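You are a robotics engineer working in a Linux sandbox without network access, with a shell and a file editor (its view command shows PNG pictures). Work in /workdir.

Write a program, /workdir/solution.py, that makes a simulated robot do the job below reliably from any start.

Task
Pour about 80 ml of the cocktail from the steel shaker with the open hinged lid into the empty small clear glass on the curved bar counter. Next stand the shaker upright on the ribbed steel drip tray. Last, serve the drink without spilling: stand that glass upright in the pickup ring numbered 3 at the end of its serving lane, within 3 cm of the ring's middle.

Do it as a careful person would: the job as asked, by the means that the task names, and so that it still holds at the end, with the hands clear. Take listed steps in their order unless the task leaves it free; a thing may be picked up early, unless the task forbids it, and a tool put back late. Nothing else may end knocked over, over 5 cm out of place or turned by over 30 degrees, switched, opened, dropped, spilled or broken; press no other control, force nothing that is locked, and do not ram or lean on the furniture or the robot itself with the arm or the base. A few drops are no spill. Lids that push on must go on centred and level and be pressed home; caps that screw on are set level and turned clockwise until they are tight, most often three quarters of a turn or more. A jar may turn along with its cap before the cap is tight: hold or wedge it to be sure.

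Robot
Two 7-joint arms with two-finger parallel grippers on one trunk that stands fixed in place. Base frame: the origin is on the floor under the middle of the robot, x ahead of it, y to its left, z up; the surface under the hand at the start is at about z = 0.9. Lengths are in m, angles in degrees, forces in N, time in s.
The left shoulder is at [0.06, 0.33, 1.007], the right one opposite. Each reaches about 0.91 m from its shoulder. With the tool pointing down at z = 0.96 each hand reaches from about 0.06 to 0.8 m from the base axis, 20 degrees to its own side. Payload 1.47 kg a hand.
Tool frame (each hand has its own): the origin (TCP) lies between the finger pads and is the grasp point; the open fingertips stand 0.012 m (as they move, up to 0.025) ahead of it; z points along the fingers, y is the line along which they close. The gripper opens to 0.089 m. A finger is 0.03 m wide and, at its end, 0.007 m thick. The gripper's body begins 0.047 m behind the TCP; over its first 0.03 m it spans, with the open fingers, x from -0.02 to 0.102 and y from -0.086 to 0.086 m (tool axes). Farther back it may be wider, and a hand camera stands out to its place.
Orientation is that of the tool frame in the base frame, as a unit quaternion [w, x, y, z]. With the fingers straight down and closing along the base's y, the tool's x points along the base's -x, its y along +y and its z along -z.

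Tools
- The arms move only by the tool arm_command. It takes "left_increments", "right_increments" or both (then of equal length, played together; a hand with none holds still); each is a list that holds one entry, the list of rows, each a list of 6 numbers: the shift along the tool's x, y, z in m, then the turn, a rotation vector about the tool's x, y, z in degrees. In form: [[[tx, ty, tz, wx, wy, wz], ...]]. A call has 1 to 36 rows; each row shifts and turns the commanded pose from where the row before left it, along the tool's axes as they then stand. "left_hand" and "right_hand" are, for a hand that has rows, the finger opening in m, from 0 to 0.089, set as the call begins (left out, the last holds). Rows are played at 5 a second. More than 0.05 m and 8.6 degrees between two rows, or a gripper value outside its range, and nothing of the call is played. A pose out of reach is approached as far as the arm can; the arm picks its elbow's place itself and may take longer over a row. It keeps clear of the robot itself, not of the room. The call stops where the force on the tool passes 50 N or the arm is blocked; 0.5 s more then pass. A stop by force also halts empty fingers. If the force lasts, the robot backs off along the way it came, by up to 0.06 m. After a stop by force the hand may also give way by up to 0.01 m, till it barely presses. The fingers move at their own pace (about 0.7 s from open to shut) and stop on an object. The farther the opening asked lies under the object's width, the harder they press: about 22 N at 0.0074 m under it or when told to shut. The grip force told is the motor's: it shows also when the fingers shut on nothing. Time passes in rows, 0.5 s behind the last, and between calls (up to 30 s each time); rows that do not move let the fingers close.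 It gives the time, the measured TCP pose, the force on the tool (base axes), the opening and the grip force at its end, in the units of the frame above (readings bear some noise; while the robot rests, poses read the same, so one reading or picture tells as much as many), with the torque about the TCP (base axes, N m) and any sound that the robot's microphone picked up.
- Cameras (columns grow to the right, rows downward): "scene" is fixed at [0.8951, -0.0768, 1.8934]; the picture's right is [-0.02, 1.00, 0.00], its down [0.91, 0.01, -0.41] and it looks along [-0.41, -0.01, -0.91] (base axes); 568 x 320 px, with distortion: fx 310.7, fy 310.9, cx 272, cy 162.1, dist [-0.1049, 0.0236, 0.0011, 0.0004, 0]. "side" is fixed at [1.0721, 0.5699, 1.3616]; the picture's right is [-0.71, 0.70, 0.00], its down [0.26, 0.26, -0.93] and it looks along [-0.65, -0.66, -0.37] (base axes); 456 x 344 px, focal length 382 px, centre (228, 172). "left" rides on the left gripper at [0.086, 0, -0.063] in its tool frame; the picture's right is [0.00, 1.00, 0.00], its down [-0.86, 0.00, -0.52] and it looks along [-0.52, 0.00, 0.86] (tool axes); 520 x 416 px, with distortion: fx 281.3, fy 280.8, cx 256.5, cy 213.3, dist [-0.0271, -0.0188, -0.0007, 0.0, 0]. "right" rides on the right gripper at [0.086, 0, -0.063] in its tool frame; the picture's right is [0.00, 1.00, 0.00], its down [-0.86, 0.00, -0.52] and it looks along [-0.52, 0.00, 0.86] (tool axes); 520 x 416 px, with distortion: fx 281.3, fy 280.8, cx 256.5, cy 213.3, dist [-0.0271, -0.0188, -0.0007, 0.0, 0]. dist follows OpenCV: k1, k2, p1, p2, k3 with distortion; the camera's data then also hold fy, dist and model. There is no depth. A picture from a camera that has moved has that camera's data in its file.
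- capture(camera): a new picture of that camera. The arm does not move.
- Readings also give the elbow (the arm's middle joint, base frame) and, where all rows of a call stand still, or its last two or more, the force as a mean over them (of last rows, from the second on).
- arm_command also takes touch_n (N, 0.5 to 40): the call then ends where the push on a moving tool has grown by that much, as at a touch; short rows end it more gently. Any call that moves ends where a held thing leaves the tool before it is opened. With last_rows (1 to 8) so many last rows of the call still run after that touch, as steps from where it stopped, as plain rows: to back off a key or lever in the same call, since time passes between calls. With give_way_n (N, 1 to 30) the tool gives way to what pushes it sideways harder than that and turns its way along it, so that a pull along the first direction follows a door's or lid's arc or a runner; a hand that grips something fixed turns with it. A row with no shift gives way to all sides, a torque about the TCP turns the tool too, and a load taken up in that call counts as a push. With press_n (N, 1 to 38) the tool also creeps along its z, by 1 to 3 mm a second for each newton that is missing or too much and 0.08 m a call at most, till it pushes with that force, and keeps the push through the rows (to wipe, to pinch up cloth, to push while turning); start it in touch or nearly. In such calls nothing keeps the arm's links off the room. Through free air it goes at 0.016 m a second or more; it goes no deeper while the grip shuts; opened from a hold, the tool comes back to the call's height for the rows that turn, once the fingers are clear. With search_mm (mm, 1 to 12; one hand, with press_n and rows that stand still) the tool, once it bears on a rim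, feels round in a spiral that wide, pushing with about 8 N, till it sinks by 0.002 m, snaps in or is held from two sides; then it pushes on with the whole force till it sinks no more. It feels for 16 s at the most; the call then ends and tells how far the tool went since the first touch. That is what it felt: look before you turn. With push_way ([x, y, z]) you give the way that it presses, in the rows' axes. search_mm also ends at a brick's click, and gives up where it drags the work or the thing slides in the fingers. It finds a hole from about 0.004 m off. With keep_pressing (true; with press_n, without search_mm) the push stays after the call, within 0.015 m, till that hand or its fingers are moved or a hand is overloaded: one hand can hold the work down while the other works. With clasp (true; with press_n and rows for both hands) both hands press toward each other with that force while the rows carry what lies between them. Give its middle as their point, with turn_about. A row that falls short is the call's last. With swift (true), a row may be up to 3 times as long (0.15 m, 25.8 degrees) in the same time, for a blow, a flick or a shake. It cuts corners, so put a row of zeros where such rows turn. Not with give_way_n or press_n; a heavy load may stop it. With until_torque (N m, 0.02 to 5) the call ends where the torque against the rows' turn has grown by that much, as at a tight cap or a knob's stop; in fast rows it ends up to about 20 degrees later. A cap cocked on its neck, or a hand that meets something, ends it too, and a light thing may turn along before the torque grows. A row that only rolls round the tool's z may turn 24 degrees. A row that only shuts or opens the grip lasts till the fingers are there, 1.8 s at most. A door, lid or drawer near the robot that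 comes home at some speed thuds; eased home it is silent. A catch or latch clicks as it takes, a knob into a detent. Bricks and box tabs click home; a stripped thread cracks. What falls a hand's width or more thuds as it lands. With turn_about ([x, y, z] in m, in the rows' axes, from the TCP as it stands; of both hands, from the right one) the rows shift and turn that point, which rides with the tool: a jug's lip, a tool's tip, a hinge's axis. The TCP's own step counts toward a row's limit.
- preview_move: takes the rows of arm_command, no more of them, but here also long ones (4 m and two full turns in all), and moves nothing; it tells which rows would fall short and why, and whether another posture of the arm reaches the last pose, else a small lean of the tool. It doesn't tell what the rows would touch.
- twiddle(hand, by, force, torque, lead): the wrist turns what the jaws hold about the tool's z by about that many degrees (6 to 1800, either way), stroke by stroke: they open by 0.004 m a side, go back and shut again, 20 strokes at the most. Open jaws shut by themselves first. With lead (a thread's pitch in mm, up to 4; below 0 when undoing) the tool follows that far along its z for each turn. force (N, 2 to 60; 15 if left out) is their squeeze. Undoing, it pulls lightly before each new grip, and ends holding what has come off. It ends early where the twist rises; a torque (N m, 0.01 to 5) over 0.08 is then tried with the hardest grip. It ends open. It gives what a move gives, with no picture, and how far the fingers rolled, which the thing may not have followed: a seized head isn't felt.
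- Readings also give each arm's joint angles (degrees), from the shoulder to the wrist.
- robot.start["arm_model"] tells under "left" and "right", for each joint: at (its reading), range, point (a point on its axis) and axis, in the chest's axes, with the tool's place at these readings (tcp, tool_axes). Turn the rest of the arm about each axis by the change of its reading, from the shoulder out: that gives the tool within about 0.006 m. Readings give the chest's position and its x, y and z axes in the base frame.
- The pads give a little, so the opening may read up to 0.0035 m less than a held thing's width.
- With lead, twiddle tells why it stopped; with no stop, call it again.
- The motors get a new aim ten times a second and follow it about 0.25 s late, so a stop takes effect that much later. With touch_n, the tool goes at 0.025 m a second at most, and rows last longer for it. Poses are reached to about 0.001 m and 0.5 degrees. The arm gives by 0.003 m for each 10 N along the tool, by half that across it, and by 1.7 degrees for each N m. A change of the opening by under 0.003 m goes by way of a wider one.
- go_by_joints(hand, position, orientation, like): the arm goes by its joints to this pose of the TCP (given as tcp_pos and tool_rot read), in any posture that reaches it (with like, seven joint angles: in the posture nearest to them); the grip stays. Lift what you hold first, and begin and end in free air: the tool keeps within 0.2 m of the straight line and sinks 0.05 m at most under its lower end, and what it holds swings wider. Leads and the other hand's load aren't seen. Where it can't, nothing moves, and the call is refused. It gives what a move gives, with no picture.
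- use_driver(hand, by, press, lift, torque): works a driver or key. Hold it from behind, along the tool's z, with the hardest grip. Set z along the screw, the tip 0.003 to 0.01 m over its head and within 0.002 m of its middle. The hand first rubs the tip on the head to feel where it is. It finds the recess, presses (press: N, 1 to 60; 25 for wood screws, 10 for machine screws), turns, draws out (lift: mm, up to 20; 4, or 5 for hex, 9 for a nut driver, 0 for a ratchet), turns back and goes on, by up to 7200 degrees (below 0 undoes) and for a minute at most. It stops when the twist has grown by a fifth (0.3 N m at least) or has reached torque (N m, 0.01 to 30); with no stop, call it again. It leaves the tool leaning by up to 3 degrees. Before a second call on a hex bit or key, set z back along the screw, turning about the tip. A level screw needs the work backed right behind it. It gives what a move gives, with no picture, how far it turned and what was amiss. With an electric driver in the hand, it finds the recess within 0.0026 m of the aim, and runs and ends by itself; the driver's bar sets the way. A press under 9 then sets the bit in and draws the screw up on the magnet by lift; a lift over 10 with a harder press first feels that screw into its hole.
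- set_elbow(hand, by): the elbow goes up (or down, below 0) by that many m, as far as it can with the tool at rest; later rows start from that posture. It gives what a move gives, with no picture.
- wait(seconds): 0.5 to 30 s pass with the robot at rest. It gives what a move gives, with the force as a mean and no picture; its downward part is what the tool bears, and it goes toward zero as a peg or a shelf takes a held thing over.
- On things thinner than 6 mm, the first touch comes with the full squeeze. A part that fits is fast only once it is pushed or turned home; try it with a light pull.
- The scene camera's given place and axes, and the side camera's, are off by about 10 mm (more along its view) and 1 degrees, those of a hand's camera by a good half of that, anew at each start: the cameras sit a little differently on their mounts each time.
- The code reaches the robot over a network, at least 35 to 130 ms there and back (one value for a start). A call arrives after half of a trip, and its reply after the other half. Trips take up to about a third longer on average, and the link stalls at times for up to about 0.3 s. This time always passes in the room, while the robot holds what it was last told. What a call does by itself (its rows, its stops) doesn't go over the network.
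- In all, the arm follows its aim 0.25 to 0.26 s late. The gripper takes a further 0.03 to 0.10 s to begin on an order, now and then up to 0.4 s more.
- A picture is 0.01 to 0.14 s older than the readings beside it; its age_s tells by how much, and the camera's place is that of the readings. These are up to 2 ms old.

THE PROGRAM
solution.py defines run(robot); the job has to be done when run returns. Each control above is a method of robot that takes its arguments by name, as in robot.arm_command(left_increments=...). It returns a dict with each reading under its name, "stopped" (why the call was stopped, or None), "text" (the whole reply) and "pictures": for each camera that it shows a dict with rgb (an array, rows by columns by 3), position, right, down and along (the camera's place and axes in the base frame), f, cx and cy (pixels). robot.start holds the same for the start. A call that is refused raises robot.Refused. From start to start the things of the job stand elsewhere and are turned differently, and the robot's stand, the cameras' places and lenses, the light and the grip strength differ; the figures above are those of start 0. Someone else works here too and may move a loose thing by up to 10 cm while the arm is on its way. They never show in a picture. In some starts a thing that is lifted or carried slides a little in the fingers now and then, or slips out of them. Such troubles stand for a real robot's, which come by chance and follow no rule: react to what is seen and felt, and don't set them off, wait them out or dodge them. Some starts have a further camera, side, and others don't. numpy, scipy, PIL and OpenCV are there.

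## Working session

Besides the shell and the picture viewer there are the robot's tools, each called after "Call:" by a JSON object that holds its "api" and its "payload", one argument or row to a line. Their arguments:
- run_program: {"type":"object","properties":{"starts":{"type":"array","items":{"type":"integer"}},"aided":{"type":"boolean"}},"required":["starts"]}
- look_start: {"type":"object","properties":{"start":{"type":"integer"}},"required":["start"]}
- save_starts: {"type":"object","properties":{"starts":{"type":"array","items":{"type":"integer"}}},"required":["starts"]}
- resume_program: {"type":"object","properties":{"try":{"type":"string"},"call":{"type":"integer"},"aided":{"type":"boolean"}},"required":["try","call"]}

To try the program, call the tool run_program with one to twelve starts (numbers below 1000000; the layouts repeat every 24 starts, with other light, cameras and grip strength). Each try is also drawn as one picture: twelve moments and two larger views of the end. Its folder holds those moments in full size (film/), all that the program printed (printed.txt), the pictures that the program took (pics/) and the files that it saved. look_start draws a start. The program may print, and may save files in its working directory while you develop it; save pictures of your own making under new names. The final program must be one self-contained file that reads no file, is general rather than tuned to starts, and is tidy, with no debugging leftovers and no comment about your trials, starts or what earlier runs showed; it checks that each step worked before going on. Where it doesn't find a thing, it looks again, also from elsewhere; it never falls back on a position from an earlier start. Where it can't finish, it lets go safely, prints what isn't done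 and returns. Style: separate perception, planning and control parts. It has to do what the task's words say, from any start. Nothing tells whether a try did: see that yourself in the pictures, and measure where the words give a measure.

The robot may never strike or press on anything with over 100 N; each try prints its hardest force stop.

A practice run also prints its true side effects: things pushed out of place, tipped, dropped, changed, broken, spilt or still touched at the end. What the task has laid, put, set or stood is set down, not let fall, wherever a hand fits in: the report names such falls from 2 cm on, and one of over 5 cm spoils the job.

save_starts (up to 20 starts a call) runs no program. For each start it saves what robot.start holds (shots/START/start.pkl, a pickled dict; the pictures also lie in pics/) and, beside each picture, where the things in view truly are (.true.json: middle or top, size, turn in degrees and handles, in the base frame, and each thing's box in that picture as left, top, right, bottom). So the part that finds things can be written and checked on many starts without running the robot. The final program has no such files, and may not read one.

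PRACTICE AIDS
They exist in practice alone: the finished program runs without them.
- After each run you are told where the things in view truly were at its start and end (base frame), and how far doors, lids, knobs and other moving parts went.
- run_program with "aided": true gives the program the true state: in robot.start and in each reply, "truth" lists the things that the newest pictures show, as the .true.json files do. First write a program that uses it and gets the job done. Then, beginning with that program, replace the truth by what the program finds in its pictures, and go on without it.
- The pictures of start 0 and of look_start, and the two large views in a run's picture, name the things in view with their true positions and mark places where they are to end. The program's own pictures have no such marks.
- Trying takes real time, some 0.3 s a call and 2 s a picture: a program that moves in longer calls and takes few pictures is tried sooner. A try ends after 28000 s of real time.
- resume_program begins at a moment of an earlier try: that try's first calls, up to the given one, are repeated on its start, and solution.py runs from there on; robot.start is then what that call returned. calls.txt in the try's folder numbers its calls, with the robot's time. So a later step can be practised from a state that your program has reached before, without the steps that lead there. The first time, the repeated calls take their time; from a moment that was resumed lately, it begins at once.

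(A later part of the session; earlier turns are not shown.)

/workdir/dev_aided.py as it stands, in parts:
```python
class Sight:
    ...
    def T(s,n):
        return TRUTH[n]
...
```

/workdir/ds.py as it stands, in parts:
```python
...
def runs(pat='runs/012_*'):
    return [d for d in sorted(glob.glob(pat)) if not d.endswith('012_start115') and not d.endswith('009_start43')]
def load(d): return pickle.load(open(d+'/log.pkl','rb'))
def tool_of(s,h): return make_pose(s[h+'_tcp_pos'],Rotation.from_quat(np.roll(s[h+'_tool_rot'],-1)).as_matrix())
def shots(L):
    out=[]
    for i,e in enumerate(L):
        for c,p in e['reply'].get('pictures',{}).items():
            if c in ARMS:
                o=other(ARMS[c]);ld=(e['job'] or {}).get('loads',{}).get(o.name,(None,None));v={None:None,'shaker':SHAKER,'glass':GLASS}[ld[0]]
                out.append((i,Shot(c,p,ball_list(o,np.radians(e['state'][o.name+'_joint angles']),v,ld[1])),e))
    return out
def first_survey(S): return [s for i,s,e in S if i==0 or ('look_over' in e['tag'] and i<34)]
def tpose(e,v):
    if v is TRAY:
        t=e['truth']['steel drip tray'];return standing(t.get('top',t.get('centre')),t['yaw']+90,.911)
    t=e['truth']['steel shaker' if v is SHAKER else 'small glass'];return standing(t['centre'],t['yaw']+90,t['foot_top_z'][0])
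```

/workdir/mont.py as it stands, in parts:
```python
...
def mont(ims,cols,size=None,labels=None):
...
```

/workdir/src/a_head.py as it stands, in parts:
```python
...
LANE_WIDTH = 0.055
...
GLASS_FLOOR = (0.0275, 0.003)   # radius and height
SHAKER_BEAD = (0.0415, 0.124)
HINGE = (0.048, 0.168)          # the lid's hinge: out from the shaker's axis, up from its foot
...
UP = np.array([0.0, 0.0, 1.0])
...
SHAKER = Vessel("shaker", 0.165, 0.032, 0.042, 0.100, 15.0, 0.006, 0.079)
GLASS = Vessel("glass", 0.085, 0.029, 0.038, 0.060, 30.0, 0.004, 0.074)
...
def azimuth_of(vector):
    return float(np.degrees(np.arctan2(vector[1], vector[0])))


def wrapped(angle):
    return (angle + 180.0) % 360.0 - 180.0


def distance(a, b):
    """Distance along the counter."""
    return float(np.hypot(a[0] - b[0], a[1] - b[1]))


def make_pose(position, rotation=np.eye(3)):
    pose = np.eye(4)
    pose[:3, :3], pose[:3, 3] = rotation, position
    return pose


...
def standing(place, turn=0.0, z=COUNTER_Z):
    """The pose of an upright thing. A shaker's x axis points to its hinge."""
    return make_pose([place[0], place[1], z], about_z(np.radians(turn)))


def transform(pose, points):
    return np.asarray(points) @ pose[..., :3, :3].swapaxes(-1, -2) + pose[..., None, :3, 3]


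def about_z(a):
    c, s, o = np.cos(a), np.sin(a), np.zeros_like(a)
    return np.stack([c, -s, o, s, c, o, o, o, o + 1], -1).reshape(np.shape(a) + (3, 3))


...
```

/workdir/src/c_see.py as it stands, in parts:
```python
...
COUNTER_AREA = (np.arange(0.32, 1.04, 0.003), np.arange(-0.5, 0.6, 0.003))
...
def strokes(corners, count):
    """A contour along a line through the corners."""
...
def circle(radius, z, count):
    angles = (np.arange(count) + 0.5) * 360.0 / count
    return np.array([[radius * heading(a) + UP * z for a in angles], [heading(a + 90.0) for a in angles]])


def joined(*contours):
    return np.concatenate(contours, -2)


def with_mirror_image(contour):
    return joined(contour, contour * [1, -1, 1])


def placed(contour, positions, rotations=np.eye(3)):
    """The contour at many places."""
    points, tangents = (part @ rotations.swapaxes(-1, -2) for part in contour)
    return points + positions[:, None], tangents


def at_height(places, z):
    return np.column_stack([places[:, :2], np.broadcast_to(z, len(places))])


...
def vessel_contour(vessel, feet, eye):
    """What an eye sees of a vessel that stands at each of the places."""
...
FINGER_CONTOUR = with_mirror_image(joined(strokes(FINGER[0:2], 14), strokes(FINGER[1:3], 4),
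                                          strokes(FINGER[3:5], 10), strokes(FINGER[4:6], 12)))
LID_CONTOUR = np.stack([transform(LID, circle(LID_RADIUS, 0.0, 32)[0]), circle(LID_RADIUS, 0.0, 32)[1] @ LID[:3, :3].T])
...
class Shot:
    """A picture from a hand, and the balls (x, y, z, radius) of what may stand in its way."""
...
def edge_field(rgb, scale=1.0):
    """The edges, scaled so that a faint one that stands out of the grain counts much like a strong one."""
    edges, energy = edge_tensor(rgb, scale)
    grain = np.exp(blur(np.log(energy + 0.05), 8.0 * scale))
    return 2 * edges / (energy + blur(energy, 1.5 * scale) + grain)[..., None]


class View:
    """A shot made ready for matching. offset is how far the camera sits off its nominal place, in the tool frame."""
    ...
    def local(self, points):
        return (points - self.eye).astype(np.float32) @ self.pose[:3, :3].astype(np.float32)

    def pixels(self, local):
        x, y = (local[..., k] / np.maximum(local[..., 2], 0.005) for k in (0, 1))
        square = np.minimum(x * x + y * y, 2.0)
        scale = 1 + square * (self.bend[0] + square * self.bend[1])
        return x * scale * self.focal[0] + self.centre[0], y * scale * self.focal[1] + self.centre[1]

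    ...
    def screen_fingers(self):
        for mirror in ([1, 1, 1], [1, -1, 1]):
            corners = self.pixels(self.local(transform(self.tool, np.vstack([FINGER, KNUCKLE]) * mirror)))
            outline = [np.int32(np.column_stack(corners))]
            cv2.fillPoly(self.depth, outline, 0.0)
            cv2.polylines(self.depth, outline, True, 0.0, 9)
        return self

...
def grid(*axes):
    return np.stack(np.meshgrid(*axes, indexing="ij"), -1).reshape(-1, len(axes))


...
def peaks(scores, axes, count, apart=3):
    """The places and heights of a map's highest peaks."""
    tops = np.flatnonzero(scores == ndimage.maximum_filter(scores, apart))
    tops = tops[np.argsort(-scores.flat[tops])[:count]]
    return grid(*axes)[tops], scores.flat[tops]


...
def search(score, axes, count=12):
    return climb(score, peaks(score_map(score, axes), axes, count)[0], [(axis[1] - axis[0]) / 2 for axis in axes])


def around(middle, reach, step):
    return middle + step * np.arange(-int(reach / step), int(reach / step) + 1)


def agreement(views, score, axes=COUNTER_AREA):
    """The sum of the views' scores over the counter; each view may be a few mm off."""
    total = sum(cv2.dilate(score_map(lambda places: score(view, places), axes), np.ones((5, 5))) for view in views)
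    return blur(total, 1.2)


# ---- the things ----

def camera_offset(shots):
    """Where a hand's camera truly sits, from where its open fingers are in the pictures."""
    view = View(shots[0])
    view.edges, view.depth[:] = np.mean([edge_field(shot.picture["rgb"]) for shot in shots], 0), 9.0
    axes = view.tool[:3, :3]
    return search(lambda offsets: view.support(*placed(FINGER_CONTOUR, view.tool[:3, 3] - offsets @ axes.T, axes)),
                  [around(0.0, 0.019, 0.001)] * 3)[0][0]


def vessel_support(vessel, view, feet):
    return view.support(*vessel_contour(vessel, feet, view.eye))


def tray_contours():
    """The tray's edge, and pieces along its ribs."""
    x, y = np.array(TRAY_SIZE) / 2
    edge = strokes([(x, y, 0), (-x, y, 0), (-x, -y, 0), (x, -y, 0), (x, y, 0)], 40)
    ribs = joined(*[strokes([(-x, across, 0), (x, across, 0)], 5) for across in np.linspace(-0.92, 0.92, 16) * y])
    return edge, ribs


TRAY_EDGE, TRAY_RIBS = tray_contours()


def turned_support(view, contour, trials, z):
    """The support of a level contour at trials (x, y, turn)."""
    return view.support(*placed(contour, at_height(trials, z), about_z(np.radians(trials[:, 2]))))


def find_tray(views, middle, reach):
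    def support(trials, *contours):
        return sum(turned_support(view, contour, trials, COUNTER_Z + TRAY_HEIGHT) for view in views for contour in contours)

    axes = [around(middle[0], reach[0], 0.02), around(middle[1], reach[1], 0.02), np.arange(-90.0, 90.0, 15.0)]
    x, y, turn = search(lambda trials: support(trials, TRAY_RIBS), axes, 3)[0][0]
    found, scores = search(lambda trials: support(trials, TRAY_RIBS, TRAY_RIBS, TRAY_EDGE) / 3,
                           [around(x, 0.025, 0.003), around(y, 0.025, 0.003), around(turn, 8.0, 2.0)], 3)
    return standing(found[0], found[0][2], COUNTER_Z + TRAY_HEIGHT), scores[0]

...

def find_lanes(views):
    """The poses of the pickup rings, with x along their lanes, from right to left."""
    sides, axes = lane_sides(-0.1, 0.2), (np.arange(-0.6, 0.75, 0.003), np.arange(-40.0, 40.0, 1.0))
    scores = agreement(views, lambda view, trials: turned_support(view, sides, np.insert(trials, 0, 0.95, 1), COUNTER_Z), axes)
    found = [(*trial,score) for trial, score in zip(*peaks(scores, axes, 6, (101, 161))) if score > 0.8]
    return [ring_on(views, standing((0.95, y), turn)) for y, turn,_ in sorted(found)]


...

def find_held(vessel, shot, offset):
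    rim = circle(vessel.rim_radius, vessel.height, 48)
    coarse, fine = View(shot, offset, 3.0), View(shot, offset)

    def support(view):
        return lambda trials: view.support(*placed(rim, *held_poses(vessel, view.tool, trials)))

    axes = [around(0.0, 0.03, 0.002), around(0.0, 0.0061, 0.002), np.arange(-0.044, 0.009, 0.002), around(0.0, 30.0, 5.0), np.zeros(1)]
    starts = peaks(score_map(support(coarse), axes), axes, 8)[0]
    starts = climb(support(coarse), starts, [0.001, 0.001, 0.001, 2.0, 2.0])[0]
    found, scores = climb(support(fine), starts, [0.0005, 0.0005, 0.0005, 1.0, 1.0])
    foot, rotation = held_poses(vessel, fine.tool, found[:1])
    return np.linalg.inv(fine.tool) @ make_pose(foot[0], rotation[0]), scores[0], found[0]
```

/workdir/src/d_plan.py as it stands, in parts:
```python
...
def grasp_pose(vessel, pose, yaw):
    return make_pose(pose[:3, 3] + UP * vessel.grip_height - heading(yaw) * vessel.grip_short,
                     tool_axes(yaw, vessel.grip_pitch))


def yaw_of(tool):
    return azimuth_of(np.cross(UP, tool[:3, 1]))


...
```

```bash
cd /workdir && cat lib.py ds.py; echo ----; cat g1.py; echo ----; cat g7.py; echo ----; cat g6.py; echo; echo ----; cat g5.py; echo ---; cat mock.py; ls runs
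```

```text
import glob,sys,time,pickle
for _f in sorted(glob.glob('/workdir/src/*.py')): exec(compile(open(_f).read(),_f,'exec'))
np.set_printoptions(precision=4,suppress=True,linewidth=200)
from tr import truth,start
def true_room(s):
    d=truth(s);sh=d['steel shaker'];r=np.array(d['third pickup spot']['top'])
    room=Room(standing(sh['centre'],sh['yaw']+90),standing(d['small glass']['centre']),standing(d['steel drip tray']['top'],0,.911))
    return room,[r+np.array([0,.3*k,0]) for k in(-1,0,1,2)],r
from lib import *
def runs(pat='runs/012_*'):
    return [d for d in sorted(glob.glob(pat)) if not d.endswith('012_start115') and not d.endswith('009_start43')]
def load(d): return pickle.load(open(d+'/log.pkl','rb'))
def tool_of(s,h): return make_pose(s[h+'_tcp_pos'],Rotation.from_quat(np.roll(s[h+'_tool_rot'],-1)).as_matrix())
def shots(L):
    out=[]
    for i,e in enumerate(L):
        for c,p in e['reply'].get('pictures',{}).items():
            if c in ARMS:
                o=other(ARMS[c]);ld=(e['job'] or {}).get('loads',{}).get(o.name,(None,None));v={None:None,'shaker':SHAKER,'glass':GLASS}[ld[0]]
                out.append((i,Shot(c,p,ball_list(o,np.radians(e['state'][o.name+'_joint angles']),v,ld[1])),e))
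    return out
def first_survey(S): return [s for i,s,e in S if i==0 or ('look_over' in e['tag'] and i<34)]
def tpose(e,v):
    if v is TRAY:
        t=e['truth']['steel drip tray'];return standing(t.get('top',t.get('centre')),t['yaw']+90,.911)
    t=e['truth']['steel shaker' if v is SHAKER else 'small glass'];return standing(t['centre'],t['yaw']+90,t['foot_top_z'][0])
----
from ds import *
OFF={}
for d in runs()+runs('runs/009*'):
    L=load(d);S=shots(L);F=first_survey(S);t=time.time()
    off={h:camera_offset([s for s in F if s.hand==h]) for h in ARMS};OFF[d]=off;t1=time.time()
    V=[View(s,off[s.hand]).screen_fingers() for s in F];t2=time.time();o='%s n%d'%(d[-8:],len(F));e=S[len(F)-1][2]
    for v in(SHAKER,GLASS):
        M=agreement(V,lambda w,p:vessel_support(v,w,at_height(p,.9)));P,s=peaks(M,COUNTER_AREA,3,15);T=tpose(e,v)[:2,3]
        o+=' | %s err %s %.2f  2nd %.2f %s'%(v.name,((P[0]-T)*1000).round(),s[0],s[1],P[1])
    print(o,'t %.1f %.1f %.1f'%(t1-t,t2-t1,time.time()-t2),flush=True)
pickle.dump(OFF,open('off.pkl','wb'))
----
from ds import *;from cam import gam;from mont import *
OFF=pickle.load(open('off.pkl','rb'));ims=[];lab=[]
for d in (runs()+runs('runs/009*'))[int(sys.argv[1])::2]:
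    L=load(d);S=shots(L)
    for i,s,e in S:
        n,g=(e['job'] or {'loads':{s.hand:(None,0)}})['loads'][s.hand]
        if n is None: continue
        v=SHAKER if n=='shaker' else GLASS;t=time.time();G,sc,par=find_held(v,s,OFF[d][s.hand]);tt=e['truth']['steel shaker' if v is SHAKER else 'small glass']
        tool=tool_of(e['state'],s.hand);P=tool@G;err=(transform(P,[UP*v.height/2])[0]-tt['centre'])@about_z(np.radians(yaw_of(tool)))
        print(d[-3:],i,n[0],'sc %.2f'%sc,(par*[1000,1000,1000,1,1]).round(),'err',(err*1000).round(),'tilt %.0f true %s'%(np.degrees(np.arccos(P[2,2])),tt['tilt']),'w%.1f'%(e['state'][s.hand+'_grip_width']*1000),flush=True)
----
from ds import *
OFF=pickle.load(open('off.pkl','rb'));LAN=pickle.load(open('lan.pkl','rb'))
def tensor(rgb,pre,ten):
    s=blur(rgb.astype(np.float32),pre);gx,gy=(cv2.Scharr(s,cv2.CV_32F,*o,scale=1/32) for o in((1,0),(0,1)))
    return blur(np.dstack([(gx*gx-gy*gy).sum(2),2*(gx*gy).sum(2),(gx*gx+gy*gy).sum(2)]),ten),gx.mean(2),gy.mean(2),s.mean(2)
def band(w,lanes,tray,mm):
    m=np.zeros(w.depth.shape,np.uint8)
    for l in lanes:
        th=int(np.clip(2*mm*.001*281/np.linalg.norm(w.eye-l[:3,3]),3,60))
        for c in[circle(RING_RADIUS,0,40)[0][list(range(40))+[0]]]+[strokes([(-.065,y,0),(.3,y,0)],20)[0] for y in(-.0275,0,.0275)]+[strokes([(-.06,-.03,0),(-.06,.03,0)],4)[0]]:
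            lo=w.local(transform(l,c));lo=lo[lo[:,2]>.05]
            if len(lo)>1: cv2.polylines(m,[np.int32(np.column_stack(w.pixels(lo)))],False,1,th)
    lo=w.local(transform(tray,TRAY_EDGE[0]*1.06))
    if lo[:,2].min()>.03: cv2.fillPoly(m,[np.int32(np.column_stack(w.pixels(lo)))],1)
    return m>0
VAR=eval(sys.argv[1]);R=[];rng=np.random.default_rng(0);names=[]
for d in runs()+runs('runs/009*'):
    L=load(d);S=shots(L)
    for i,s,e in S:
        if 'small glass' not in e['truth'] or 'grip' in e['tag'] or i==0 or rng.random()>float(sys.argv[2]): continue
        T=tpose(e,GLASS)[:3,3];sh=tpose(e,SHAKER)
        if T[2]>.905 or sh[2,3]>.905 and sh[2,3]<.915 or 'pour>tip' in e['tag'][-8:]: continue
        w=View(s,OFF[d][s.hand]).screen_fingers();B=vessel_balls(SHAKER);w.screen(np.c_[transform(sh,B[:,:3]),B[:,3]])
        dist=np.linalg.norm(w.eye-T)
        if w.sees(w.local(vessel_contour(GLASS,T[None],w.eye)[0])).mean()<.8 or dist<.2 or dist>.7: continue
        st=dist*1.6/281;G=grid(around(T[0],.09,st),around(T[1],.09,st));G=G[:32000];near=np.linalg.norm(G-T[:2],axis=1)
        P,Tg=vessel_contour(GLASS,at_height(G,.9),w.eye);lo=w.local(P);Tg=Tg@w.pose[:3,:3].astype(np.float32);uv=w.pixels(lo);see=w.sees(lo)
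        du,dv=(Tg[...,k]*lo[...,2]-lo[...,k]*Tg[...,2] for k in(0,1));n=du*du+dv*dv+1e-12;c,sn=(dv*dv-du*du)/n,-2*du*dv/n;row=[];ln=np.sqrt(n)/lo[...,2]**2
        for v in VAR:
            g=lambda k,x:v.get(k,x)
            Tn,gx,gy,br=tensor(w.rgb,g('pre',.6),g('ten',.6));en=Tn[...,2]
            gr=np.exp(blur(np.log(en+.05),8))*g('gm',.5)
            f=Tn[...,:2]/(.5*en+.5*blur(en,g('loc',1.5))+gr)[...,None];ok=np.ones(en.shape,np.float32)
            if g('mm',0): ok[band(w,LAN[d],tpose(e,TRAY),v['mm'])&(cv2.dilate(en,np.ones((3,3)))>g('E',0))]=0
            if g('S',0): ok*=1/(1+(blur(en,1)/v['S']))
            ed=cv2.remap(np.dstack([f,ok]),*uv,cv2.INTER_LINEAR);a=ed[...,0]*c+ed[...,1]*sn
            W=np.r_[np.full(30,1.),np.full(16,g('ws',.8)),np.full(14,g('wf',1.3))].astype(np.float32)*(ln if g('len',1) else 1)
            if g('pw',0): a=np.abs(a)*a/np.maximum(np.hypot(ed[...,0],ed[...,1]),1e-3);a=np.maximum(a,g('lo',-1))
            a=((a-.2)*see*ed[...,2]*W).sum(-1)/W.sum(-1);row.append((a[near<.009].max(),a[near>.02].max(),np.median(a[near>.02])))
        R.append(row);names.append((d[-3:],i))
R=np.array(R);print(len(R))
for k,v in enumerate(VAR):
    r=(R[:,k,0]-R[:,k,2])/(R[:,k,1]-R[:,k,2]);print(v,'ratio',np.quantile(r,[0,.03,.1,.25,.5]).round(2),'true',np.quantile(R[:,k,0],[0,.1,.5]).round(2),'false',np.quantile(R[:,k,1],[.5,.9,1]).round(2))
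print([(names[j],round(r[j],2)) for j in np.argsort(r)[:8]])

----
from ds import *;from cam import gam;from mont import *
OFF=pickle.load(open('off.pkl','rb'));LAN={};ims=[]
for d in runs()+runs('runs/009*'):
    L=load(d);S=shots(L);F=first_survey(S);e=S[len(F)-1][2];V=[View(s,OFF[d][s.hand]).screen_fingers() for s in F];B=vessel_balls(SHAKER)
    for w in V: w.screen(np.c_[transform(tpose(e,SHAKER),B[:,:3]),B[:,3]])
    t1=time.time();r=np.array(e['truth']['third pickup spot']['top'])
    ls=find_lanes(V);LAN[d]=ls
    print(d[-4:],' '.join('[%.0f %.0f %.0f %s]'%(*(p[:2,3]-r[:2])*1000,azimuth_of(p[:,0]),np.array(list(read_label(V,p).values())).round(1)) for p in ls),'t%.1f'%(time.time()-t1))
pickle.dump(LAN,open('lan.pkl','wb'))
---
"""kinematic stand-in robot for dry runs: python mock.py starts..."""
import sys,copy,time,os
import numpy as np
from tr import truth,start
G={};exec(compile(open('solution.py').read(),'solution.py','exec'),G);globals().update({k:v for k,v in G.items() if not k.startswith('__')})
os.chdir('/workdir')
class Mock:
    class Refused(Exception): pass
    def __init__(s,n,moves=()):
        st=start(n);d=truth(n);s.d=d;s.t=0;s.pics=st['pictures'];s.moves=list(moves);s.n=0
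        s.q={h:np.radians(st[h+'_joint angles']) for h in ARMS};s.aim={h:ARMS[h].pose(s.q[h]) for h in ARMS};s.w={h:.089 for h in ARMS};s.held={h:None for h in ARMS}
        sh=d['steel shaker'];s.P={'shaker':standing(sh['centre'],sh['yaw']+90),'glass':standing(d['small glass']['centre']),'tray':standing(d['steel drip tray']['top'],0,.911)}
        s.vol=138.;s.worst=(1,);s.start=s.reply();s.start['pictures']=s.pics
    def reply(s,stopped=None,mean=0):
        r=dict(time_s=s.t,stopped=stopped,text='');s.n+=1
        for m in s.moves:
            if m[0]==s.n and not any(x and x[0].name==m[1] for x in s.held.values()): s.P[m[1]]=shifted(s.P[m[1]],np.array([*m[2],0]));print('  (moved',m,')')
        for h,a in ARMS.items():
            P=a.pose(s.q[h]);w=0
            if s.held[h]: w=(2.19+s.vol*.00981) if s.held[h][0] is SHAKER else 1.33
            r.update({h+'_tcp_pos':P[:3,3].round(4).tolist(),h+'_tool_rot':np.roll(Rotation.from_matrix(P[:3,:3]).as_quat(),1).round(3).tolist(),h+'_joint angles':np.degrees(s.q[h]).round(1).tolist(),h+'_grip_width':s.w[h],h+'_contact_force':[0,0,-w+np.random.randn()*.5]})
            if mean: r[h+'_mean force']=[0,0,-w+np.random.randn()*.5/np.sqrt(10*mean)]
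        T=lambda n,v,o:dict(name=n,centre=transform(s.P[v.name],[[0,0,v.height/2]])[0],yaw=azimuth_of(s.P[v.name][:3,0])-90,foot_top_z=[s.P[v.name][2,3],0])
        r['truth']=[T('steel shaker',SHAKER,0),T('small glass',GLASS,0),dict(name='steel drip tray',top=s.P['tray'][:3,3],yaw=-90),s.d['third pickup spot']]
        return r
    def surf(s,p): return .911 if np.all(np.abs(p[:2]-s.P['tray'][:2,3])<[.095,.08]) else .9
    def arm_command(s,touch_n=None,**k):
        h='left' if 'left_increments' in k else 'right';a=ARMS[h];rows=np.array(k[h+'_increments'][0]);assert len(rows)<=36
        assert np.linalg.norm(rows[:,:3],axis=1).max()<=.05 and np.linalg.norm(rows[:,3:],axis=1).max()<=8.6,rows
        if h+'_hand' in k:
            s.w[h]=k[h+'_hand'];s.held[h]=None
            if s.w[h]<.05:
                for v in(SHAKER,GLASS):
                    if distance(s.aim[h][:3,3],s.P[v.name][:3,3])<.02: s.held[h]=(v,np.linalg.inv(s.aim[h])@s.P[v.name]);s.w[h]=v.grip_width
        for r in rows:
            s.aim[h]=s.aim[h]@make_pose(r[:3],Rotation.from_rotvec(np.radians(r[3:])).as_matrix());s.t+=max(.2,np.linalg.norm(r[:3])/.025 if touch_n else 0)
            q,m=a.follow(s.q[h][None],np.array([[s.aim[h]]*2]));s.q[h]=q[0,-1]
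            o=other(a);room=Room(s.P['shaker'],s.P['glass'],s.P['tray'],ball_list(o,s.q[o.name],*(s.held[o.name] or (None,None))))
            for x in s.held.values():
                if x: room=room.without(x[0])
            near=None
            if s.held[h]:
                v,g=s.held[h];s.P[v.name]=s.aim[h]@g;near=GLASS if v is SHAKER else None
                if v is SHAKER: s.vol=min(s.vol,np.interp(np.degrees(np.arccos(min(1,s.P['shaker'][2,2]))),np.array(CAPACITY_TILTS)+(0 if rows.shape[0]!=4 or r is None else 9*(np.abs(r-rows[-1]).max()>0)),CAPACITY_ML))
            else:
                for v in(SHAKER,GLASS):
                    if distance(s.aim[h][:3,3],s.P[v.name][:3,3])<.1: near=v
            m=room_margin(a,s.q[h],room,*(s.held[h] or (None,None)),near=near)
            if m<s.worst[0]: s.worst=(round(float(m),4),s.n,h)
            if touch_n and s.held[h] and s.P[v.name][2,3]<s.surf(s.P[v.name][:3,3]): s.t+=.5;return s.reply('touch')
        s.t+=.5;return s.reply()
    def wait(s,seconds): s.t+=seconds;return s.reply(mean=seconds)
    def capture(s,camera): return dict(pictures={camera:s.pics[camera]},truth=s.reply()['truth'])
    def go_by_joints(s,hand,position,orientation,like):
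        h=hand;a=ARMS[h];o=other(a);q=np.radians(like);c=a.postures(a.pose(q),like[6]+np.array([-8,-4,0,4,8]));c=c[np.abs(c-q).max(1)<.2]
        if len(c): q=c[np.random.randint(len(c))]
        room=Room(s.P['shaker'],s.P['glass'],s.P['tray'],ball_list(o,s.q[o.name],*(s.held[o.name] or (None,None))))
        m=room_margin(a,np.linspace(s.q[h],q,10),room).min()
        if m<s.worst[0]: s.worst=(round(float(m),4),s.n,h,'joints')
        s.q[h]=q;s.aim[h]=a.pose(q);s.t+=1.6;return s.reply()
if __name__=='__main__':
    for n in map(int,sys.argv[1:]):
        print('== start',n);m=Mock(n);os.chdir('/tmp');run(m);os.chdir('/workdir');print('worst margin',m.worst,'poured %.0f'%(138-m.vol))
003_start14
004_start8
005_start8
006_start10
007_start10
008_start16
009_start43
009_start48
009_start53
009_start56
010_start48
011_start48
012_start100
012_start102
012_start103
012_start104
012_start107
012_start108
012_start115
012_start117
012_start96
012_start97
012_start98
012_start99
```

```bash
cd /workdir && cat mont.py cam.py && cat > h1.py <<'E'
from ds import *;from cam import gam;from mont import *
OFF=pickle.load(open('off.pkl','rb'));H=[]
for d in (runs()+runs('runs/009*')):
    L=load(d);S=shots(L)
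    for i,s,e in S:
        n,g=(e['job'] or {'loads':{s.hand:(None,0)}})['loads'][s.hand]
        if n is None: continue
        H.append(dict(d=d,i=i,n=n,shot=(s.hand,s.picture,s.screens),off=OFF[d][s.hand],truth=e['truth']['steel shaker' if n=='shaker' else 'small glass'],tool=tool_of(e['state'],s.hand),w=e['state'][s.hand+'_grip_width'],grip=g,tag=e['tag']))
pickle.dump(H,open('held.pkl','wb'));print(len(H),sum(h['n']=='glass' for h in H))
for h in H:
    if h['n']=='glass':
        t=h['truth'];c=transform(np.linalg.inv(h['tool']@np.linalg.inv(grasp_pose(GLASS,np.eye(4),0.))),[t['centre']])[0]
        print(h['d'][-3:],h['i'],h['tag'][-30:],(c*1000).round(1),t['tilt'],round(h['w']*1000,1))
E
OMP_NUM_THREADS=1 python h1.py
```

```text
import cv2,numpy as np
def mont(ims,cols,size=None,labels=None):
    if size is None: size=(max(i.shape[1] for i in ims),max(i.shape[0] for i in ims))
    rows=(len(ims)+cols-1)//cols
    M=np.zeros((rows*size[1],cols*size[0],3),np.uint8)
    for k,i in enumerate(ims):
        if i.ndim==2: i=np.dstack([i]*3)
        s=min(size[0]/i.shape[1],size[1]/i.shape[0])
        i=cv2.resize(i,(int(i.shape[1]*s),int(i.shape[0]*s)),interpolation=cv2.INTER_CUBIC if s>1 else cv2.INTER_AREA).copy()
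        if labels: cv2.putText(i,str(labels[k]),(4,16),0,0.55,(0,255,0),1)
        r,c=divmod(k,cols); M[r*size[1]:r*size[1]+i.shape[0],c*size[0]:c*size[0]+i.shape[1]]=i
    return M
import cv2,numpy as np
def proj(p,X):
    X=np.asarray(X,float)-p['position'];c=np.stack([X@p['right'],X@p['down'],X@p['along']],-1)
    x,y=c[...,0]/c[...,2],c[...,1]/c[...,2];d=p.get('dist',np.zeros(5));r2=x*x+y*y;k=1+d[0]*r2+d[1]*r2*r2+d[4]*r2**3
    x,y=x*k+2*d[2]*x*y+d[3]*(r2+2*x*x),y*k+d[2]*(r2+2*y*y)+2*d[3]*x*y
    return np.stack([p['f']*x+p['cx'],p.get('fy',p['f'])*y+p['cy']],-1),c[...,2]
def gam(rgb,g=.55): return cv2.cvtColor((255*(rgb/255.)**g).astype(np.uint8),cv2.COLOR_RGB2BGR)
114 46
100 114 pick_up>check_grip>note_grip [-0.3  0.4 41.4] 0 75.3
100 116 carry>check_grip>note_grip [ 0.7  0.4 42.3] 0 75.3
102 117 pick_up>check_grip>note_grip [ 0.3 -0.6 42.1] 0 74.6
102 119 carry>check_grip>note_grip [ 0.3  0.  42.3] 0 74.6
103 149 pick_up>check_grip>note_grip [ 1.1 -0.  42.4] 0 73.7
103 151 carry>check_grip>note_grip [ 1.3  0.  42.5] 0 73.7
104 47 pick_up>check_grip>note_grip [ 1.7  0.1 42.3] 0 74.3
104 49 carry>check_grip>note_grip [ 2.8 -0.  42.2] 2 73.7
104 104 pick_up>check_grip>note_grip [ 0.9  0.1 42.5] 0 74.6
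104 106 carry>check_grip>note_grip [ 1.2 -0.2 42. ] 0 74.6
104 199 pick_up>check_grip>note_grip [-0.1  1.3 42.3] 0 73.9
104 201 carry>check_grip>note_grip [ 0.1  0.2 42.5] 0 73.9
107 46 pick_up>check_grip>note_grip [-2.8 -0.1 43.4] 0 75.3
107 48 carry>check_grip>note_grip [-2.   0.3 43.3] 1 75.3
107 141 pick_up>check_grip>note_grip [-0.8  0.3 43.6] 0 74.5
107 143 carry>check_grip>note_grip [-0.5 -0.2 43.8] 0 74.5
108 62 pick_up>check_grip>note_grip [-0.3  0.3 43.3] 0 74.9
108 64 carry>check_grip>note_grip [-0.9  1.  36.7] 1 76.4
108 157 pick_up>check_grip>note_grip [ 0.4  0.7 42.6] 0 73.9
108 159 carry>check_grip>note_grip [ 0.6  0.6 43. ] 0 73.9
117 48 pick_up>check_grip>note_grip [ 0.3  0.3 42.4] 0 74.0
117 50 carry>check_grip>note_grip [ 1.   0.3 42.4] 0 74.0
117 143 pick_up>check_grip>note_grip [ 0.3  0.4 42.6] 0 74.6
117 145 carry>check_grip>note_grip [ 0.4  0.1 43.8] 2 73.6
t96 46 pick_up>check_grip>note_grip [ 0.5  0.1 42.4] 0 74.1
t96 48 carry>check_grip>note_grip [ 0.1  0.2 41.9] 0 74.1
t96 202 pick_up>check_grip>note_grip [ 0.2  1.  42.6] 0 73.8
t96 204 carry>check_grip>note_grip [-0.1  0.6 42.6] 0 73.8
t97 117 pick_up>check_grip>note_grip [ 0.7  0.2 42.9] 0 74.8
t97 119 carry>check_grip>note_grip [ 0.5  0.3 43.2] 0 74.8
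t98 113 pick_up>check_grip>note_grip [-0.8 -0.  41.1] 0 74.5
t98 115 carry>check_grip>note_grip [-0.8 -0.  45.7] 4 73.3
t99 50 pick_up>check_grip>note_grip [ 0.4 -0.2 43. ] 0 74.0
t99 52 carry>check_grip>note_grip [-0.  -0.2 43. ] 0 74.0
t99 137 pick_up>check_grip>note_grip [-0.3  0.3 41.7] 0 74.4
t99 139 carry>check_grip>note_grip [ 0.1 -0.6 42.4] 0 74.4
t48 45 _p>pick_up>check_grip [-0.5  0.2 41.9] 0 75.8
t48 47 _p>put_down>check_grip [ 0.3  0.3 42. ] 0 75.8
t48 133 _p>pick_up>check_grip [ 0.4  0.1 41.3] 0 75.1
t48 135 _p>put_down>check_grip [-0.2  1.1 41.7] 0 75.1
t53 163 _p>pick_up>check_grip [ 1.6 -0.5 42.8] 0 74.1
t53 165 _p>put_down>check_grip [ 2.  -0.4 42.6] 0 74.1
t56 46 _p>pick_up>check_grip [ 0.2 -0.  42.5] 0 74.5
t56 48 _p>put_down>check_grip [ 0.5 -0.4 43. ] 0 74.5
t56 135 _p>pick_up>check_grip [-11.7   0.1  20.3] 8 75.6
t56 137 _p>put_down>check_grip [-11.6   0.1  20. ] 8 75.6
```

```bash
cd /workdir && cat > h2.py <<'E'
from ds import *;from cam import gam;from mont import *
H=[h for h in pickle.load(open('held.pkl','rb')) if h['n']=='glass'];ims=[]
for k in [0,4,13,17,25,30,42,44,22]:
    h=H[k];w=View(Shot(*h['shot']),h['off']);im=cv2.resize(gam(w.rgb),None,fx=1.2,fy=1.2,interpolation=cv2.INTER_CUBIC)
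    t=h['truth'];P=make_pose(np.array(t['centre'])-UP*.0425)
    for c in(circle(.038,.085,24),circle(*GLASS_FLOOR,16),circle(.0315,.038,12)):
        for u,v in zip(*w.pixels(w.local(transform(P,c[0])))): cv2.circle(im,(int(u*1.2),int(v*1.2)),1,(0,0,255),-1)
    ims.append(im[40:,60:-60])
cv2.imwrite('v/a.png',mont(ims,3))
E
OMP_NUM_THREADS=1 python h2.py
```

```text
(no output)
```

View /workdir/v/a.png

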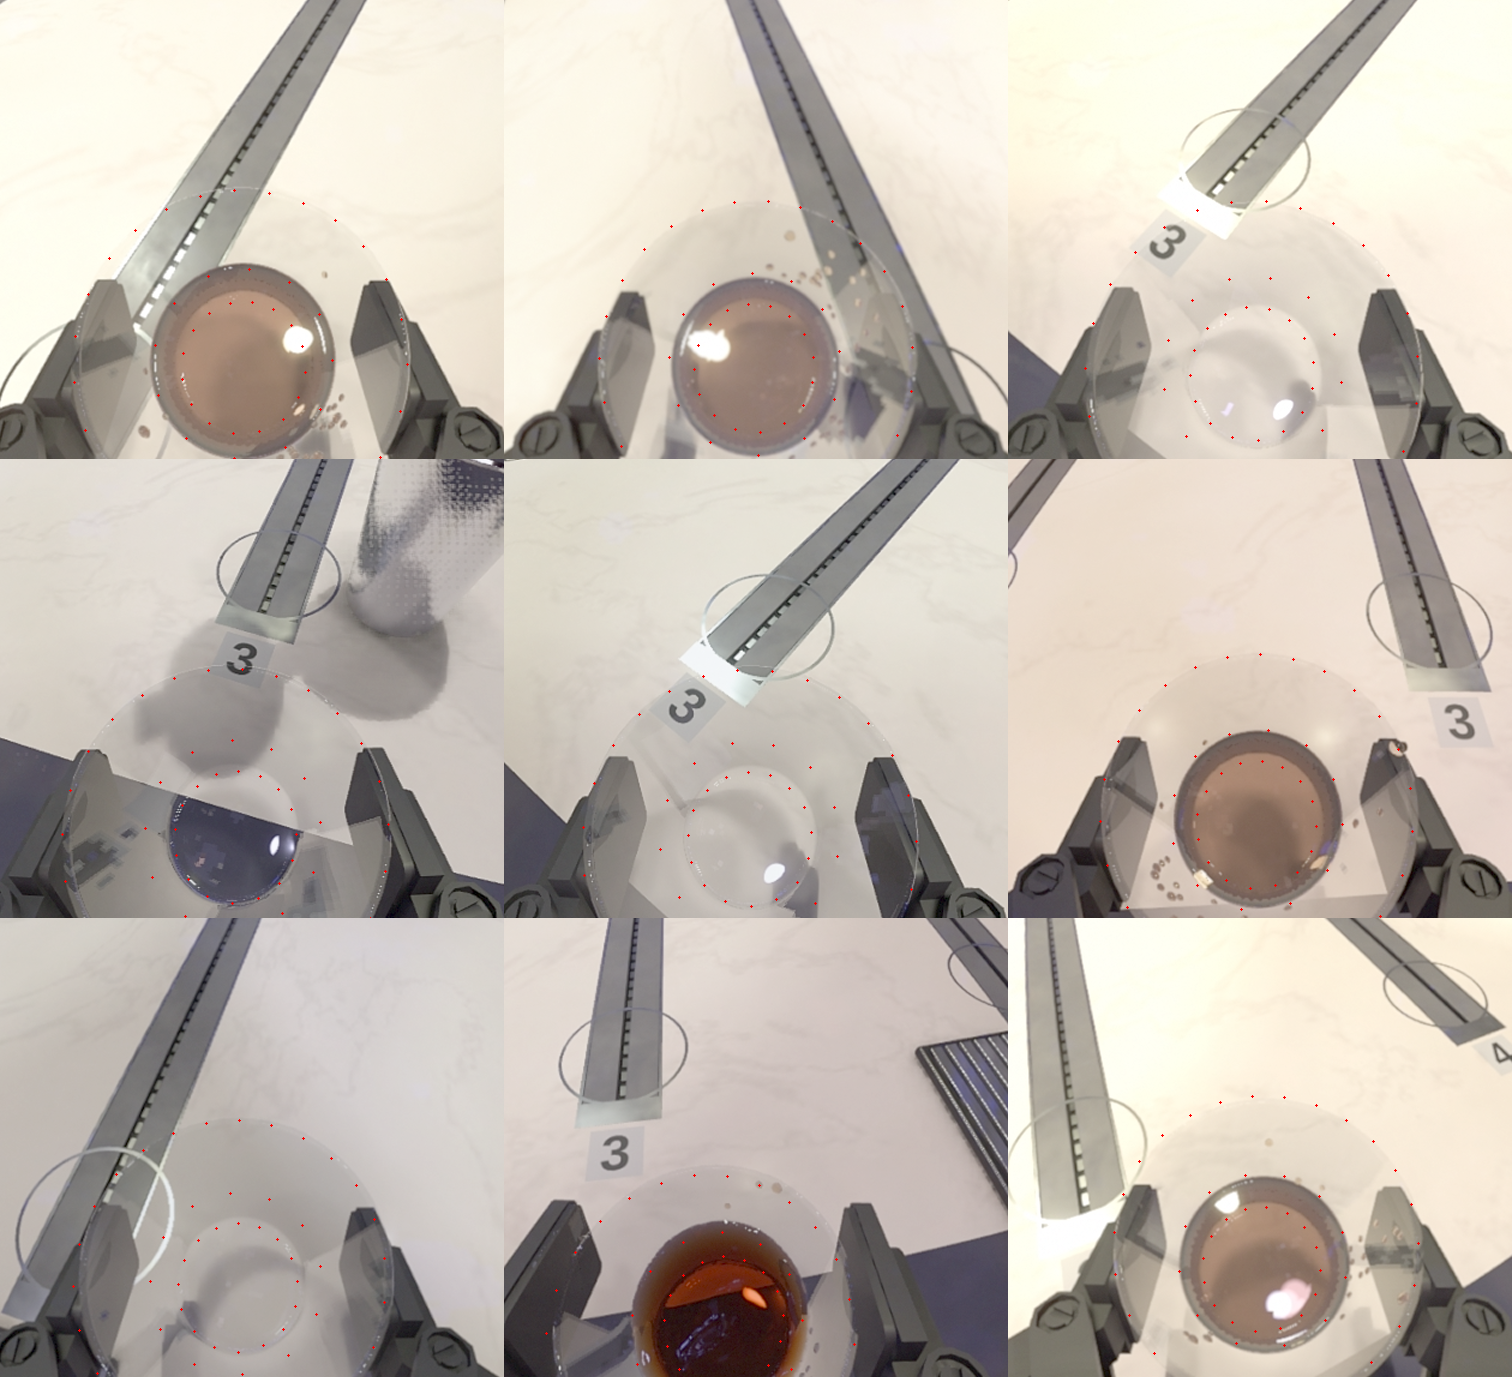

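```bash
cd /workdir && python - <<'E'
p='src/c_see.py';s=open(p).read()
s=s.replace('''def find_held(vessel, shot, offset):
    rim = circle(vessel.rim_radius, vessel.height, 48)
''','''def find_held(vessel, shot, offset, drink_ml):
    """How a vessel sits in the fingers, from its rim and, in the glass, the floor or the drink's surface."""
    rim = circle(vessel.rim_radius, vessel.height, 40)
    if vessel is GLASS:
        rim = joined(rim, circle(*np.array(GLASS_FLOOR) + drink_ml * np.array(RISE_PER_ML), 20))
''')
open(p,'w').write(s)
p='src/a_head.py';s=open(p).read()
s=s.replace('''SHAKER_BEAD =''','''RISE_PER_ML = (0.00005, 0.00044)    # how the drink's surface in the glass widens and rises
SHAKER_BEAD =''')
open(p,'w').write(s)
E
cat > g7.py <<'E'
from ds import *
H=[h for h in pickle.load(open('held.pkl','rb')) if h['n']==sys.argv[2]]
for h in H[int(sys.argv[1])::2]:
    v=SHAKER if h['n']=='shaker' else GLASS;t=time.time();G,sc,par=find_held(v,Shot(*h['shot']),h['off'],80*(h['i']>110));tt=h['truth']
    tool=h['tool'];P=tool@G;err=(transform(P,[UP*v.height/2])[0]-tt['centre'])@about_z(np.radians(yaw_of(tool)))
    print(h['d'][-3:],h['i'],'sc %.2f'%sc,(par*[1000,1000,1000,1,1]).round(),'err',(err*1000).round(),'tilt %.0f true %s'%(np.degrees(np.arccos(P[2,2])),tt['tilt']),'t%.1f'%(time.time()-t),flush=True)
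E
export OMP_NUM_THREADS=1; python g7.py 0 glass > o0.txt & python g7.py 1 glass > o1.txt; wait; cat o0.txt o1.txt
```

```text
100 114 sc 0.44 [-1.  0. -0. -2. -1.] err [ 1. -1.  1.] tilt 3 true 0 t2.0
102 117 sc 0.52 [-1.  0. -0. -3. -1.] err [ 1.  0. -0.] tilt 3 true 0 t2.0
103 149 sc 0.42 [ 1. -0.  1. -0. -1.] err [ 0. -1.  1.] tilt 1 true 0 t1.7
104 47 sc 0.37 [ 0.  0. -0. -2. -2.] err [ 0. -2.  0.] tilt 3 true 0 t1.5
104 104 sc 0.49 [ 1.  1.  0.  1. -1.] err [-1. -0.  0.] tilt 2 true 0 t1.6
104 199 sc 0.47 [-1.  0.  0. -2.  1.] err [ 1. -0.  1.] tilt 2 true 0 t1.5
107 46 sc 0.41 [-3. -1.  1. -2.  1.] err [1. 0. 0.] tilt 2 true 0 t1.7
107 141 sc 0.47 [ 1.  2.  0.  1. -2.] err [ 1.  0. -1.] tilt 2 true 0 t1.8
108 62 sc 0.40 [ 1.  0.  0.  2. -1.] err [-0. -1. -1.] tilt 2 true 0 t1.9
108 157 sc 0.39 [ 2. -1. -1.  2.  1.] err [ 1. -1. -1.] tilt 2 true 0 t2.1
117 48 sc 0.43 [ 0.  0.  0. -1. -0.] err [ 1. -0.  0.] tilt 2 true 0 t1.9
117 143 sc 0.66 [-0.  0.  0. -0. -0.] err [-0. -0. -0.] tilt 0 true 0 t1.6
t96 46 sc 0.46 [-0. -0. -1. -2.  1.] err [ 1.  0. -1.] tilt 2 true 0 t1.6
t96 202 sc 0.43 [ 0. -1. -1.  0.  3.] err [ 0.  0. -1.] tilt 3 true 0 t1.9
t97 117 sc 0.53 [ 0.  0.  1. -0.  0.] err [-0. -0.  0.] tilt 0 true 0 t2.0
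t98 113 sc 0.52 [ 0.  0. -1.  2. -0.] err [-1. -0.  1.] tilt 2 true 0 t2.0
t99 50 sc 0.41 [ 0.  0.  2.  0. -2.] err [-0. -1.  1.] tilt 2 true 0 t2.1
t99 137 sc 0.61 [-0. -1. -0. -1.  1.] err [ 0. -0.  0.] tilt 2 true 0 t2.0
t48 45 sc 0.41 [-1.  0. -1. -2.  0.] err [ 1. -0. -0.] tilt 3 true 0 t2.1
t48 133 sc 0.46 [-0. -0. -1. -2.  0.] err [1. 0. 0.] tilt 2 true 0 t2.0
t53 163 sc 0.49 [ 2. -1.  0.  0.  1.] err [0. 0. 0.] tilt 1 true 0 t2.3
t56 46 sc 0.45 [ 0.  0.  0. -0. -2.] err [ 0. -2.  0.] tilt 2 true 0 t2.3
t56 135 sc 0.31 [ -8.   1. -25.  -2.   2.] err [ 5.  2. -3.] tilt 2 true 8 t2.3
100 116 sc 0.49 [-2. -0. -0. -3.  1.] err [-0. -0.  0.] tilt 3 true 0 t2.0
102 119 sc 0.43 [-1.  0. -0. -2. -2.] err [ 1. -1. -0.] tilt 3 true 0 t1.8
103 151 sc 0.46 [-0. -0.  1. -2.  0.] err [ 0. -0.  1.] tilt 2 true 0 t1.7
104 49 sc 0.44 [ 4.  0.  1.  2. -2.] err [-0. -1.  1.] tilt 3 true 2 t1.5
104 106 sc 0.41 [-0.  0. -0. -2.  1.] err [0. 1. 0.] tilt 2 true 0 t1.7
104 201 sc 0.47 [-0. -0.  1. -0.  3.] err [-0.  1.  1.] tilt 2 true 0 t1.5
107 48 sc 0.38 [-3. -0.  1. -2. -0.] err [ 1. -1.  0.] tilt 3 true 1 t1.8
107 143 sc 0.48 [-1.  0.  1. -1. -1.] err [ 0. -0.  0.] tilt 1 true 0 t1.9
108 64 sc 0.41 [-0.  0. -6.  0.  0.] err [ 0. -1.  0.] tilt 0 true 1 t1.9
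108 159 sc 0.41 [ 2. -0. -1.  2.  1.] err [ 1. -0. -1.] tilt 2 true 0 t2.1
117 50 sc 0.32 [ 0.  1. -0. -2. -2.] err [ 1. -1. -0.] tilt 3 true 0 t1.9
117 145 sc 0.52 [2. 0. 2. 2. 0.] err [0. 0. 0.] tilt 2 true 2 t1.7
t96 48 sc 0.37 [ 0.  0. -0. -1. -1.] err [ 0. -1.  0.] tilt 1 true 0 t1.8
t96 204 sc 0.46 [-0. -0. -0. -0.  2.] err [ 0.  0. -0.] tilt 2 true 0 t1.8
t97 119 sc 0.47 [-1. -0.  1. -3.  1.] err [1. 0. 0.] tilt 3 true 0 t1.9
t98 115 sc 0.49 [1. 0. 3. 1. 0.] err [ 1.  0. -0.] tilt 1 true 4 t2.0
t99 52 sc 0.44 [ 1. -0.  1.  1. -1.] err [-0. -1.  1.] tilt 2 true 0 t2.1
t99 139 sc 0.56 [-1. -1. -0. -2.  1.] err [ 0.  1. -0.] tilt 2 true 0 t1.9
t48 47 sc 0.40 [-0.  1. -1. -1. -2.] err [ 0. -1. -1.] tilt 2 true 0 t2.0
t48 135 sc 0.49 [-1.  0. -1. -3. -0.] err [ 2. -1.  0.] tilt 3 true 0 t2.0
t53 165 sc 0.48 [ 0. -1.  1. -3.  2.] err [1. 1. 0.] tilt 3 true 0 t2.3
t56 48 sc 0.40 [ 0. -1. -0. -1.  2.] err [ 0.  1. -1.] tilt 2 true 0 t2.3
t56 137 sc 0.27 [ -3.   6. -36.   6.  -1.] err [  5.   6. -13.] tilt 6 true 8 t2.3
```

```bash
cd /workdir && python - <<'E'
p='src/c_see.py';s=open(p).read()
i=s.index('# ---- the things ----')
s=s[:i]+'''# ---- the things ----

def camera_offset(shots):
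    """Where a hand's camera truly sits, from where its open fingers are in the pictures."""
    view = View(shots[0])
    view.edges, view.depth[:] = np.mean([edge_field(shot.picture["rgb"]) for shot in shots], 0), 9.0
    axes = view.tool[:3, :3]
    return search(lambda offsets: view.support(*placed(FINGER_CONTOUR, view.tool[:3, 3] - offsets @ axes.T, axes)),
                  [around(0.0, 0.019, 0.001)] * 3)[0][0]


def turned_support(view, contour, trials, z):
    """The support of a level contour at trials (x, y, turn)."""
    return view.support(*placed(contour, at_height(trials, z), about_z(np.radians(trials[:, 2]))))


def find_tray(views, middle, reach):
    """The tray's pose and score: roughly by its ribs, then exactly by its edge as well."""
    def support(trials, *contours):
        return sum(turned_support(view, contour, trials, TRAY_Z) for view in views for contour in contours)

    axes = [around(middle[0], reach[0], 0.02), around(middle[1], reach[1], 0.02), np.arange(-90.0, 90.0, 15.0)]
    x, y, turn = search(lambda trials: support(trials, TRAY_RIBS), axes, 3)[0][0]
    found, scores = search(lambda trials: support(trials, TRAY_RIBS, TRAY_RIBS, TRAY_EDGE) / 3,
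                           [around(x, 0.025, 0.003), around(y, 0.025, 0.003), around(turn, 8.0, 2.0)], 3)
    return standing(found[0], found[0][2], TRAY_Z), scores[0]


def vessel_support(vessel, room):
    return lambda view, places: view.support(*vessel_contour(vessel, room.feet_at(places), view.eye))


def find_vessel(views, vessel, room):
    """The place, anywhere on the counter, on which the views agree best, and its score."""
    places, scores = peaks(agreement(views, vessel_support(vessel, room)), COUNTER_AREA, 1)
    return room.feet_at(places)[0], scores[0]


def find_vessel_near(view, vessel, room):
    """The place and score of a vessel in one view. To be believed, a new place needs a higher score."""
    old, support = getattr(room, vessel.name)[:3, 3], vessel_support(vessel, room)

    def score(places):
        shift = np.linalg.norm(places - old[:2], axis=1)
        return support(view, places) - MOVE_DOUBT * (1 - np.exp(-0.5 * (shift / 0.012) ** 2))

    step = 2.0 * np.linalg.norm(view.eye - old - UP * vessel.height / 2) / view.focal[0]
    places, scores = search(score, [around(middle, SEARCH_REACH, step) for middle in old[:2]])
    return room.feet_at(places)[0], scores[0]


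def find_hinge(views, foot):
    """The azimuth of the shaker's hinge, from its open lid, and the score."""
    def support(turns):
        return sum(view.support(*placed(LID_CONTOUR, foot + shift, about_z(np.radians(turns)))) ...)


def lane_sides(start, end):
    return with_mirror_image(strokes([(start, LANE_WIDTH / 2, 0.0), (end, LANE_WIDTH / 2, 0.0)], 12))
'''+s[s.index('\n\ndef find_lanes'):]
open('/tmp/draft.py','w').write(s)
E
cat > l1.py <<'E'
from ds import *
OFF=pickle.load(open('off.pkl','rb'));T=np.arange(-180,180,2.)
def lid(w,foot):
    sh=grid(*[around(0.,.0041,.002)]*2,T);sc=w.support(*placed(LID_CONTOUR,foot+at_height(sh,0.),about_z(np.radians(sh[:,2]))))
    return sc.reshape(-1,len(T)).max(0)
def rep(m,tr):
    k=m.argmax();return '%4.0f %.2f/%.2f'%(wrapped(T[k]-tr),m[k],m[np.abs(wrapped(T-T[k]))>25].max())
for d in (runs()+runs('runs/009*')):
    L=load(d);S=shots(L);F=first_survey(S);e=S[len(F)-1][2];V=[View(s,OFF[d][s.hand]).screen_fingers() for s in F];P=tpose(e,SHAKER);tr=azimuth_of(P[:,0])
    o=d[-3:]+' '+rep(sum(lid(w,P[:3,3]) for w in V),tr)+' |'
    for i,s,e in S[len(F):]:
        P=tpose(e,SHAKER)
        if 'confirm' in e['tag'] and distance(tool_of(e['state'],s.hand)[:3,3],P[:3,3])<.16: o+=' '+rep(lid(View(s,OFF[d][s.hand]).screen_fingers(),P[:3,3]),azimuth_of(P[:,0]))
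    print(o[:170])
E
OMP_NUM_THREADS=1 python l1.py
```

```text
100   -1 3.55/0.90 |   -1 0.88/0.09   -1 0.86/0.11   -1 0.72/0.08   -1 0.57/0.04   -1 0.43/0.03  -63 0.03/0.02    1 0.04/0.04
102    0 0.34/-0.04 |    2 0.50/0.09    0 0.80/0.07    0 0.68/0.10    2 0.44/0.14    4 0.55/0.12    0 0.36/0.14    0 0.02/0.01  -90 0.06/0.03
103    3 1.94/0.45 |    3 0.44/0.12    3 0.37/0.11    3 0.41/0.12    3 0.49/0.19    3 0.52/0.12    3 0.43/0.07    3 0.52/0.19    3 0.53/0.10    3 0.48/0.10    1 0.59/0.20
104   -3 1.26/0.35 |    3 0.42/0.11    1 0.48/0.12    1 0.56/0.06    1 0.47/0.07    3 0.44/0.25   59 0.05/0.05   -1 0.06/0.06   -0 0.39/0.11   -0 0.44/0.15    2 0.29/0.06
107    0 2.32/0.17 |    0 0.56/0.12    0 0.54/0.04    0 0.60/0.09    0 0.42/0.08 -124 0.37/0.30   -4 0.06/0.05  -90 0.05/0.04
108    0 1.58/0.25 |    0 0.66/0.01    0 0.66/0.01   -4 0.57/0.06   -4 0.58/0.18    0 0.40/0.05    0 0.08/0.02  -44 0.05/0.05
117    0 1.66/0.10 |    0 0.23/-0.02    0 0.27/0.02    0 0.38/0.11    0 0.35/0.10    0 0.36/0.13   98 0.05/0.05  -70 0.06/0.05
t96    1 1.11/0.29 |   -1 0.57/0.09   -1 0.67/0.08   -1 0.44/0.01   -1 0.48/0.04   -1 0.35/0.10  -99 0.05/0.05 -153 0.05/0.05   -2 0.30/0.04    0 0.38/0.09    0 0.31/0.08
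t97    2 1.45/0.13 |    4 0.41/0.06    4 0.46/0.03    0 0.36/0.04    0 0.28/0.05    2 0.32/0.07   -2 0.06/0.01   -2 0.08/0.07
t98   -0 0.68/0.10 |   -0 0.30/0.15   -2 0.32/0.14   -0 0.14/0.05   -4 0.33/0.09   -0 0.32/0.07   -0 0.06/0.03   64 0.05/0.04
t99    0 3.30/0.34 |    0 0.71/0.03    0 0.74/0.05    4 0.69/0.12    0 0.49/0.05    0 0.36/0.04  -36 0.03/0.02    0 0.11/0.04
t48   -1 1.10/0.27 |
t53    1 1.40/0.15 |
t56   -1 1.37/0.25 |
```

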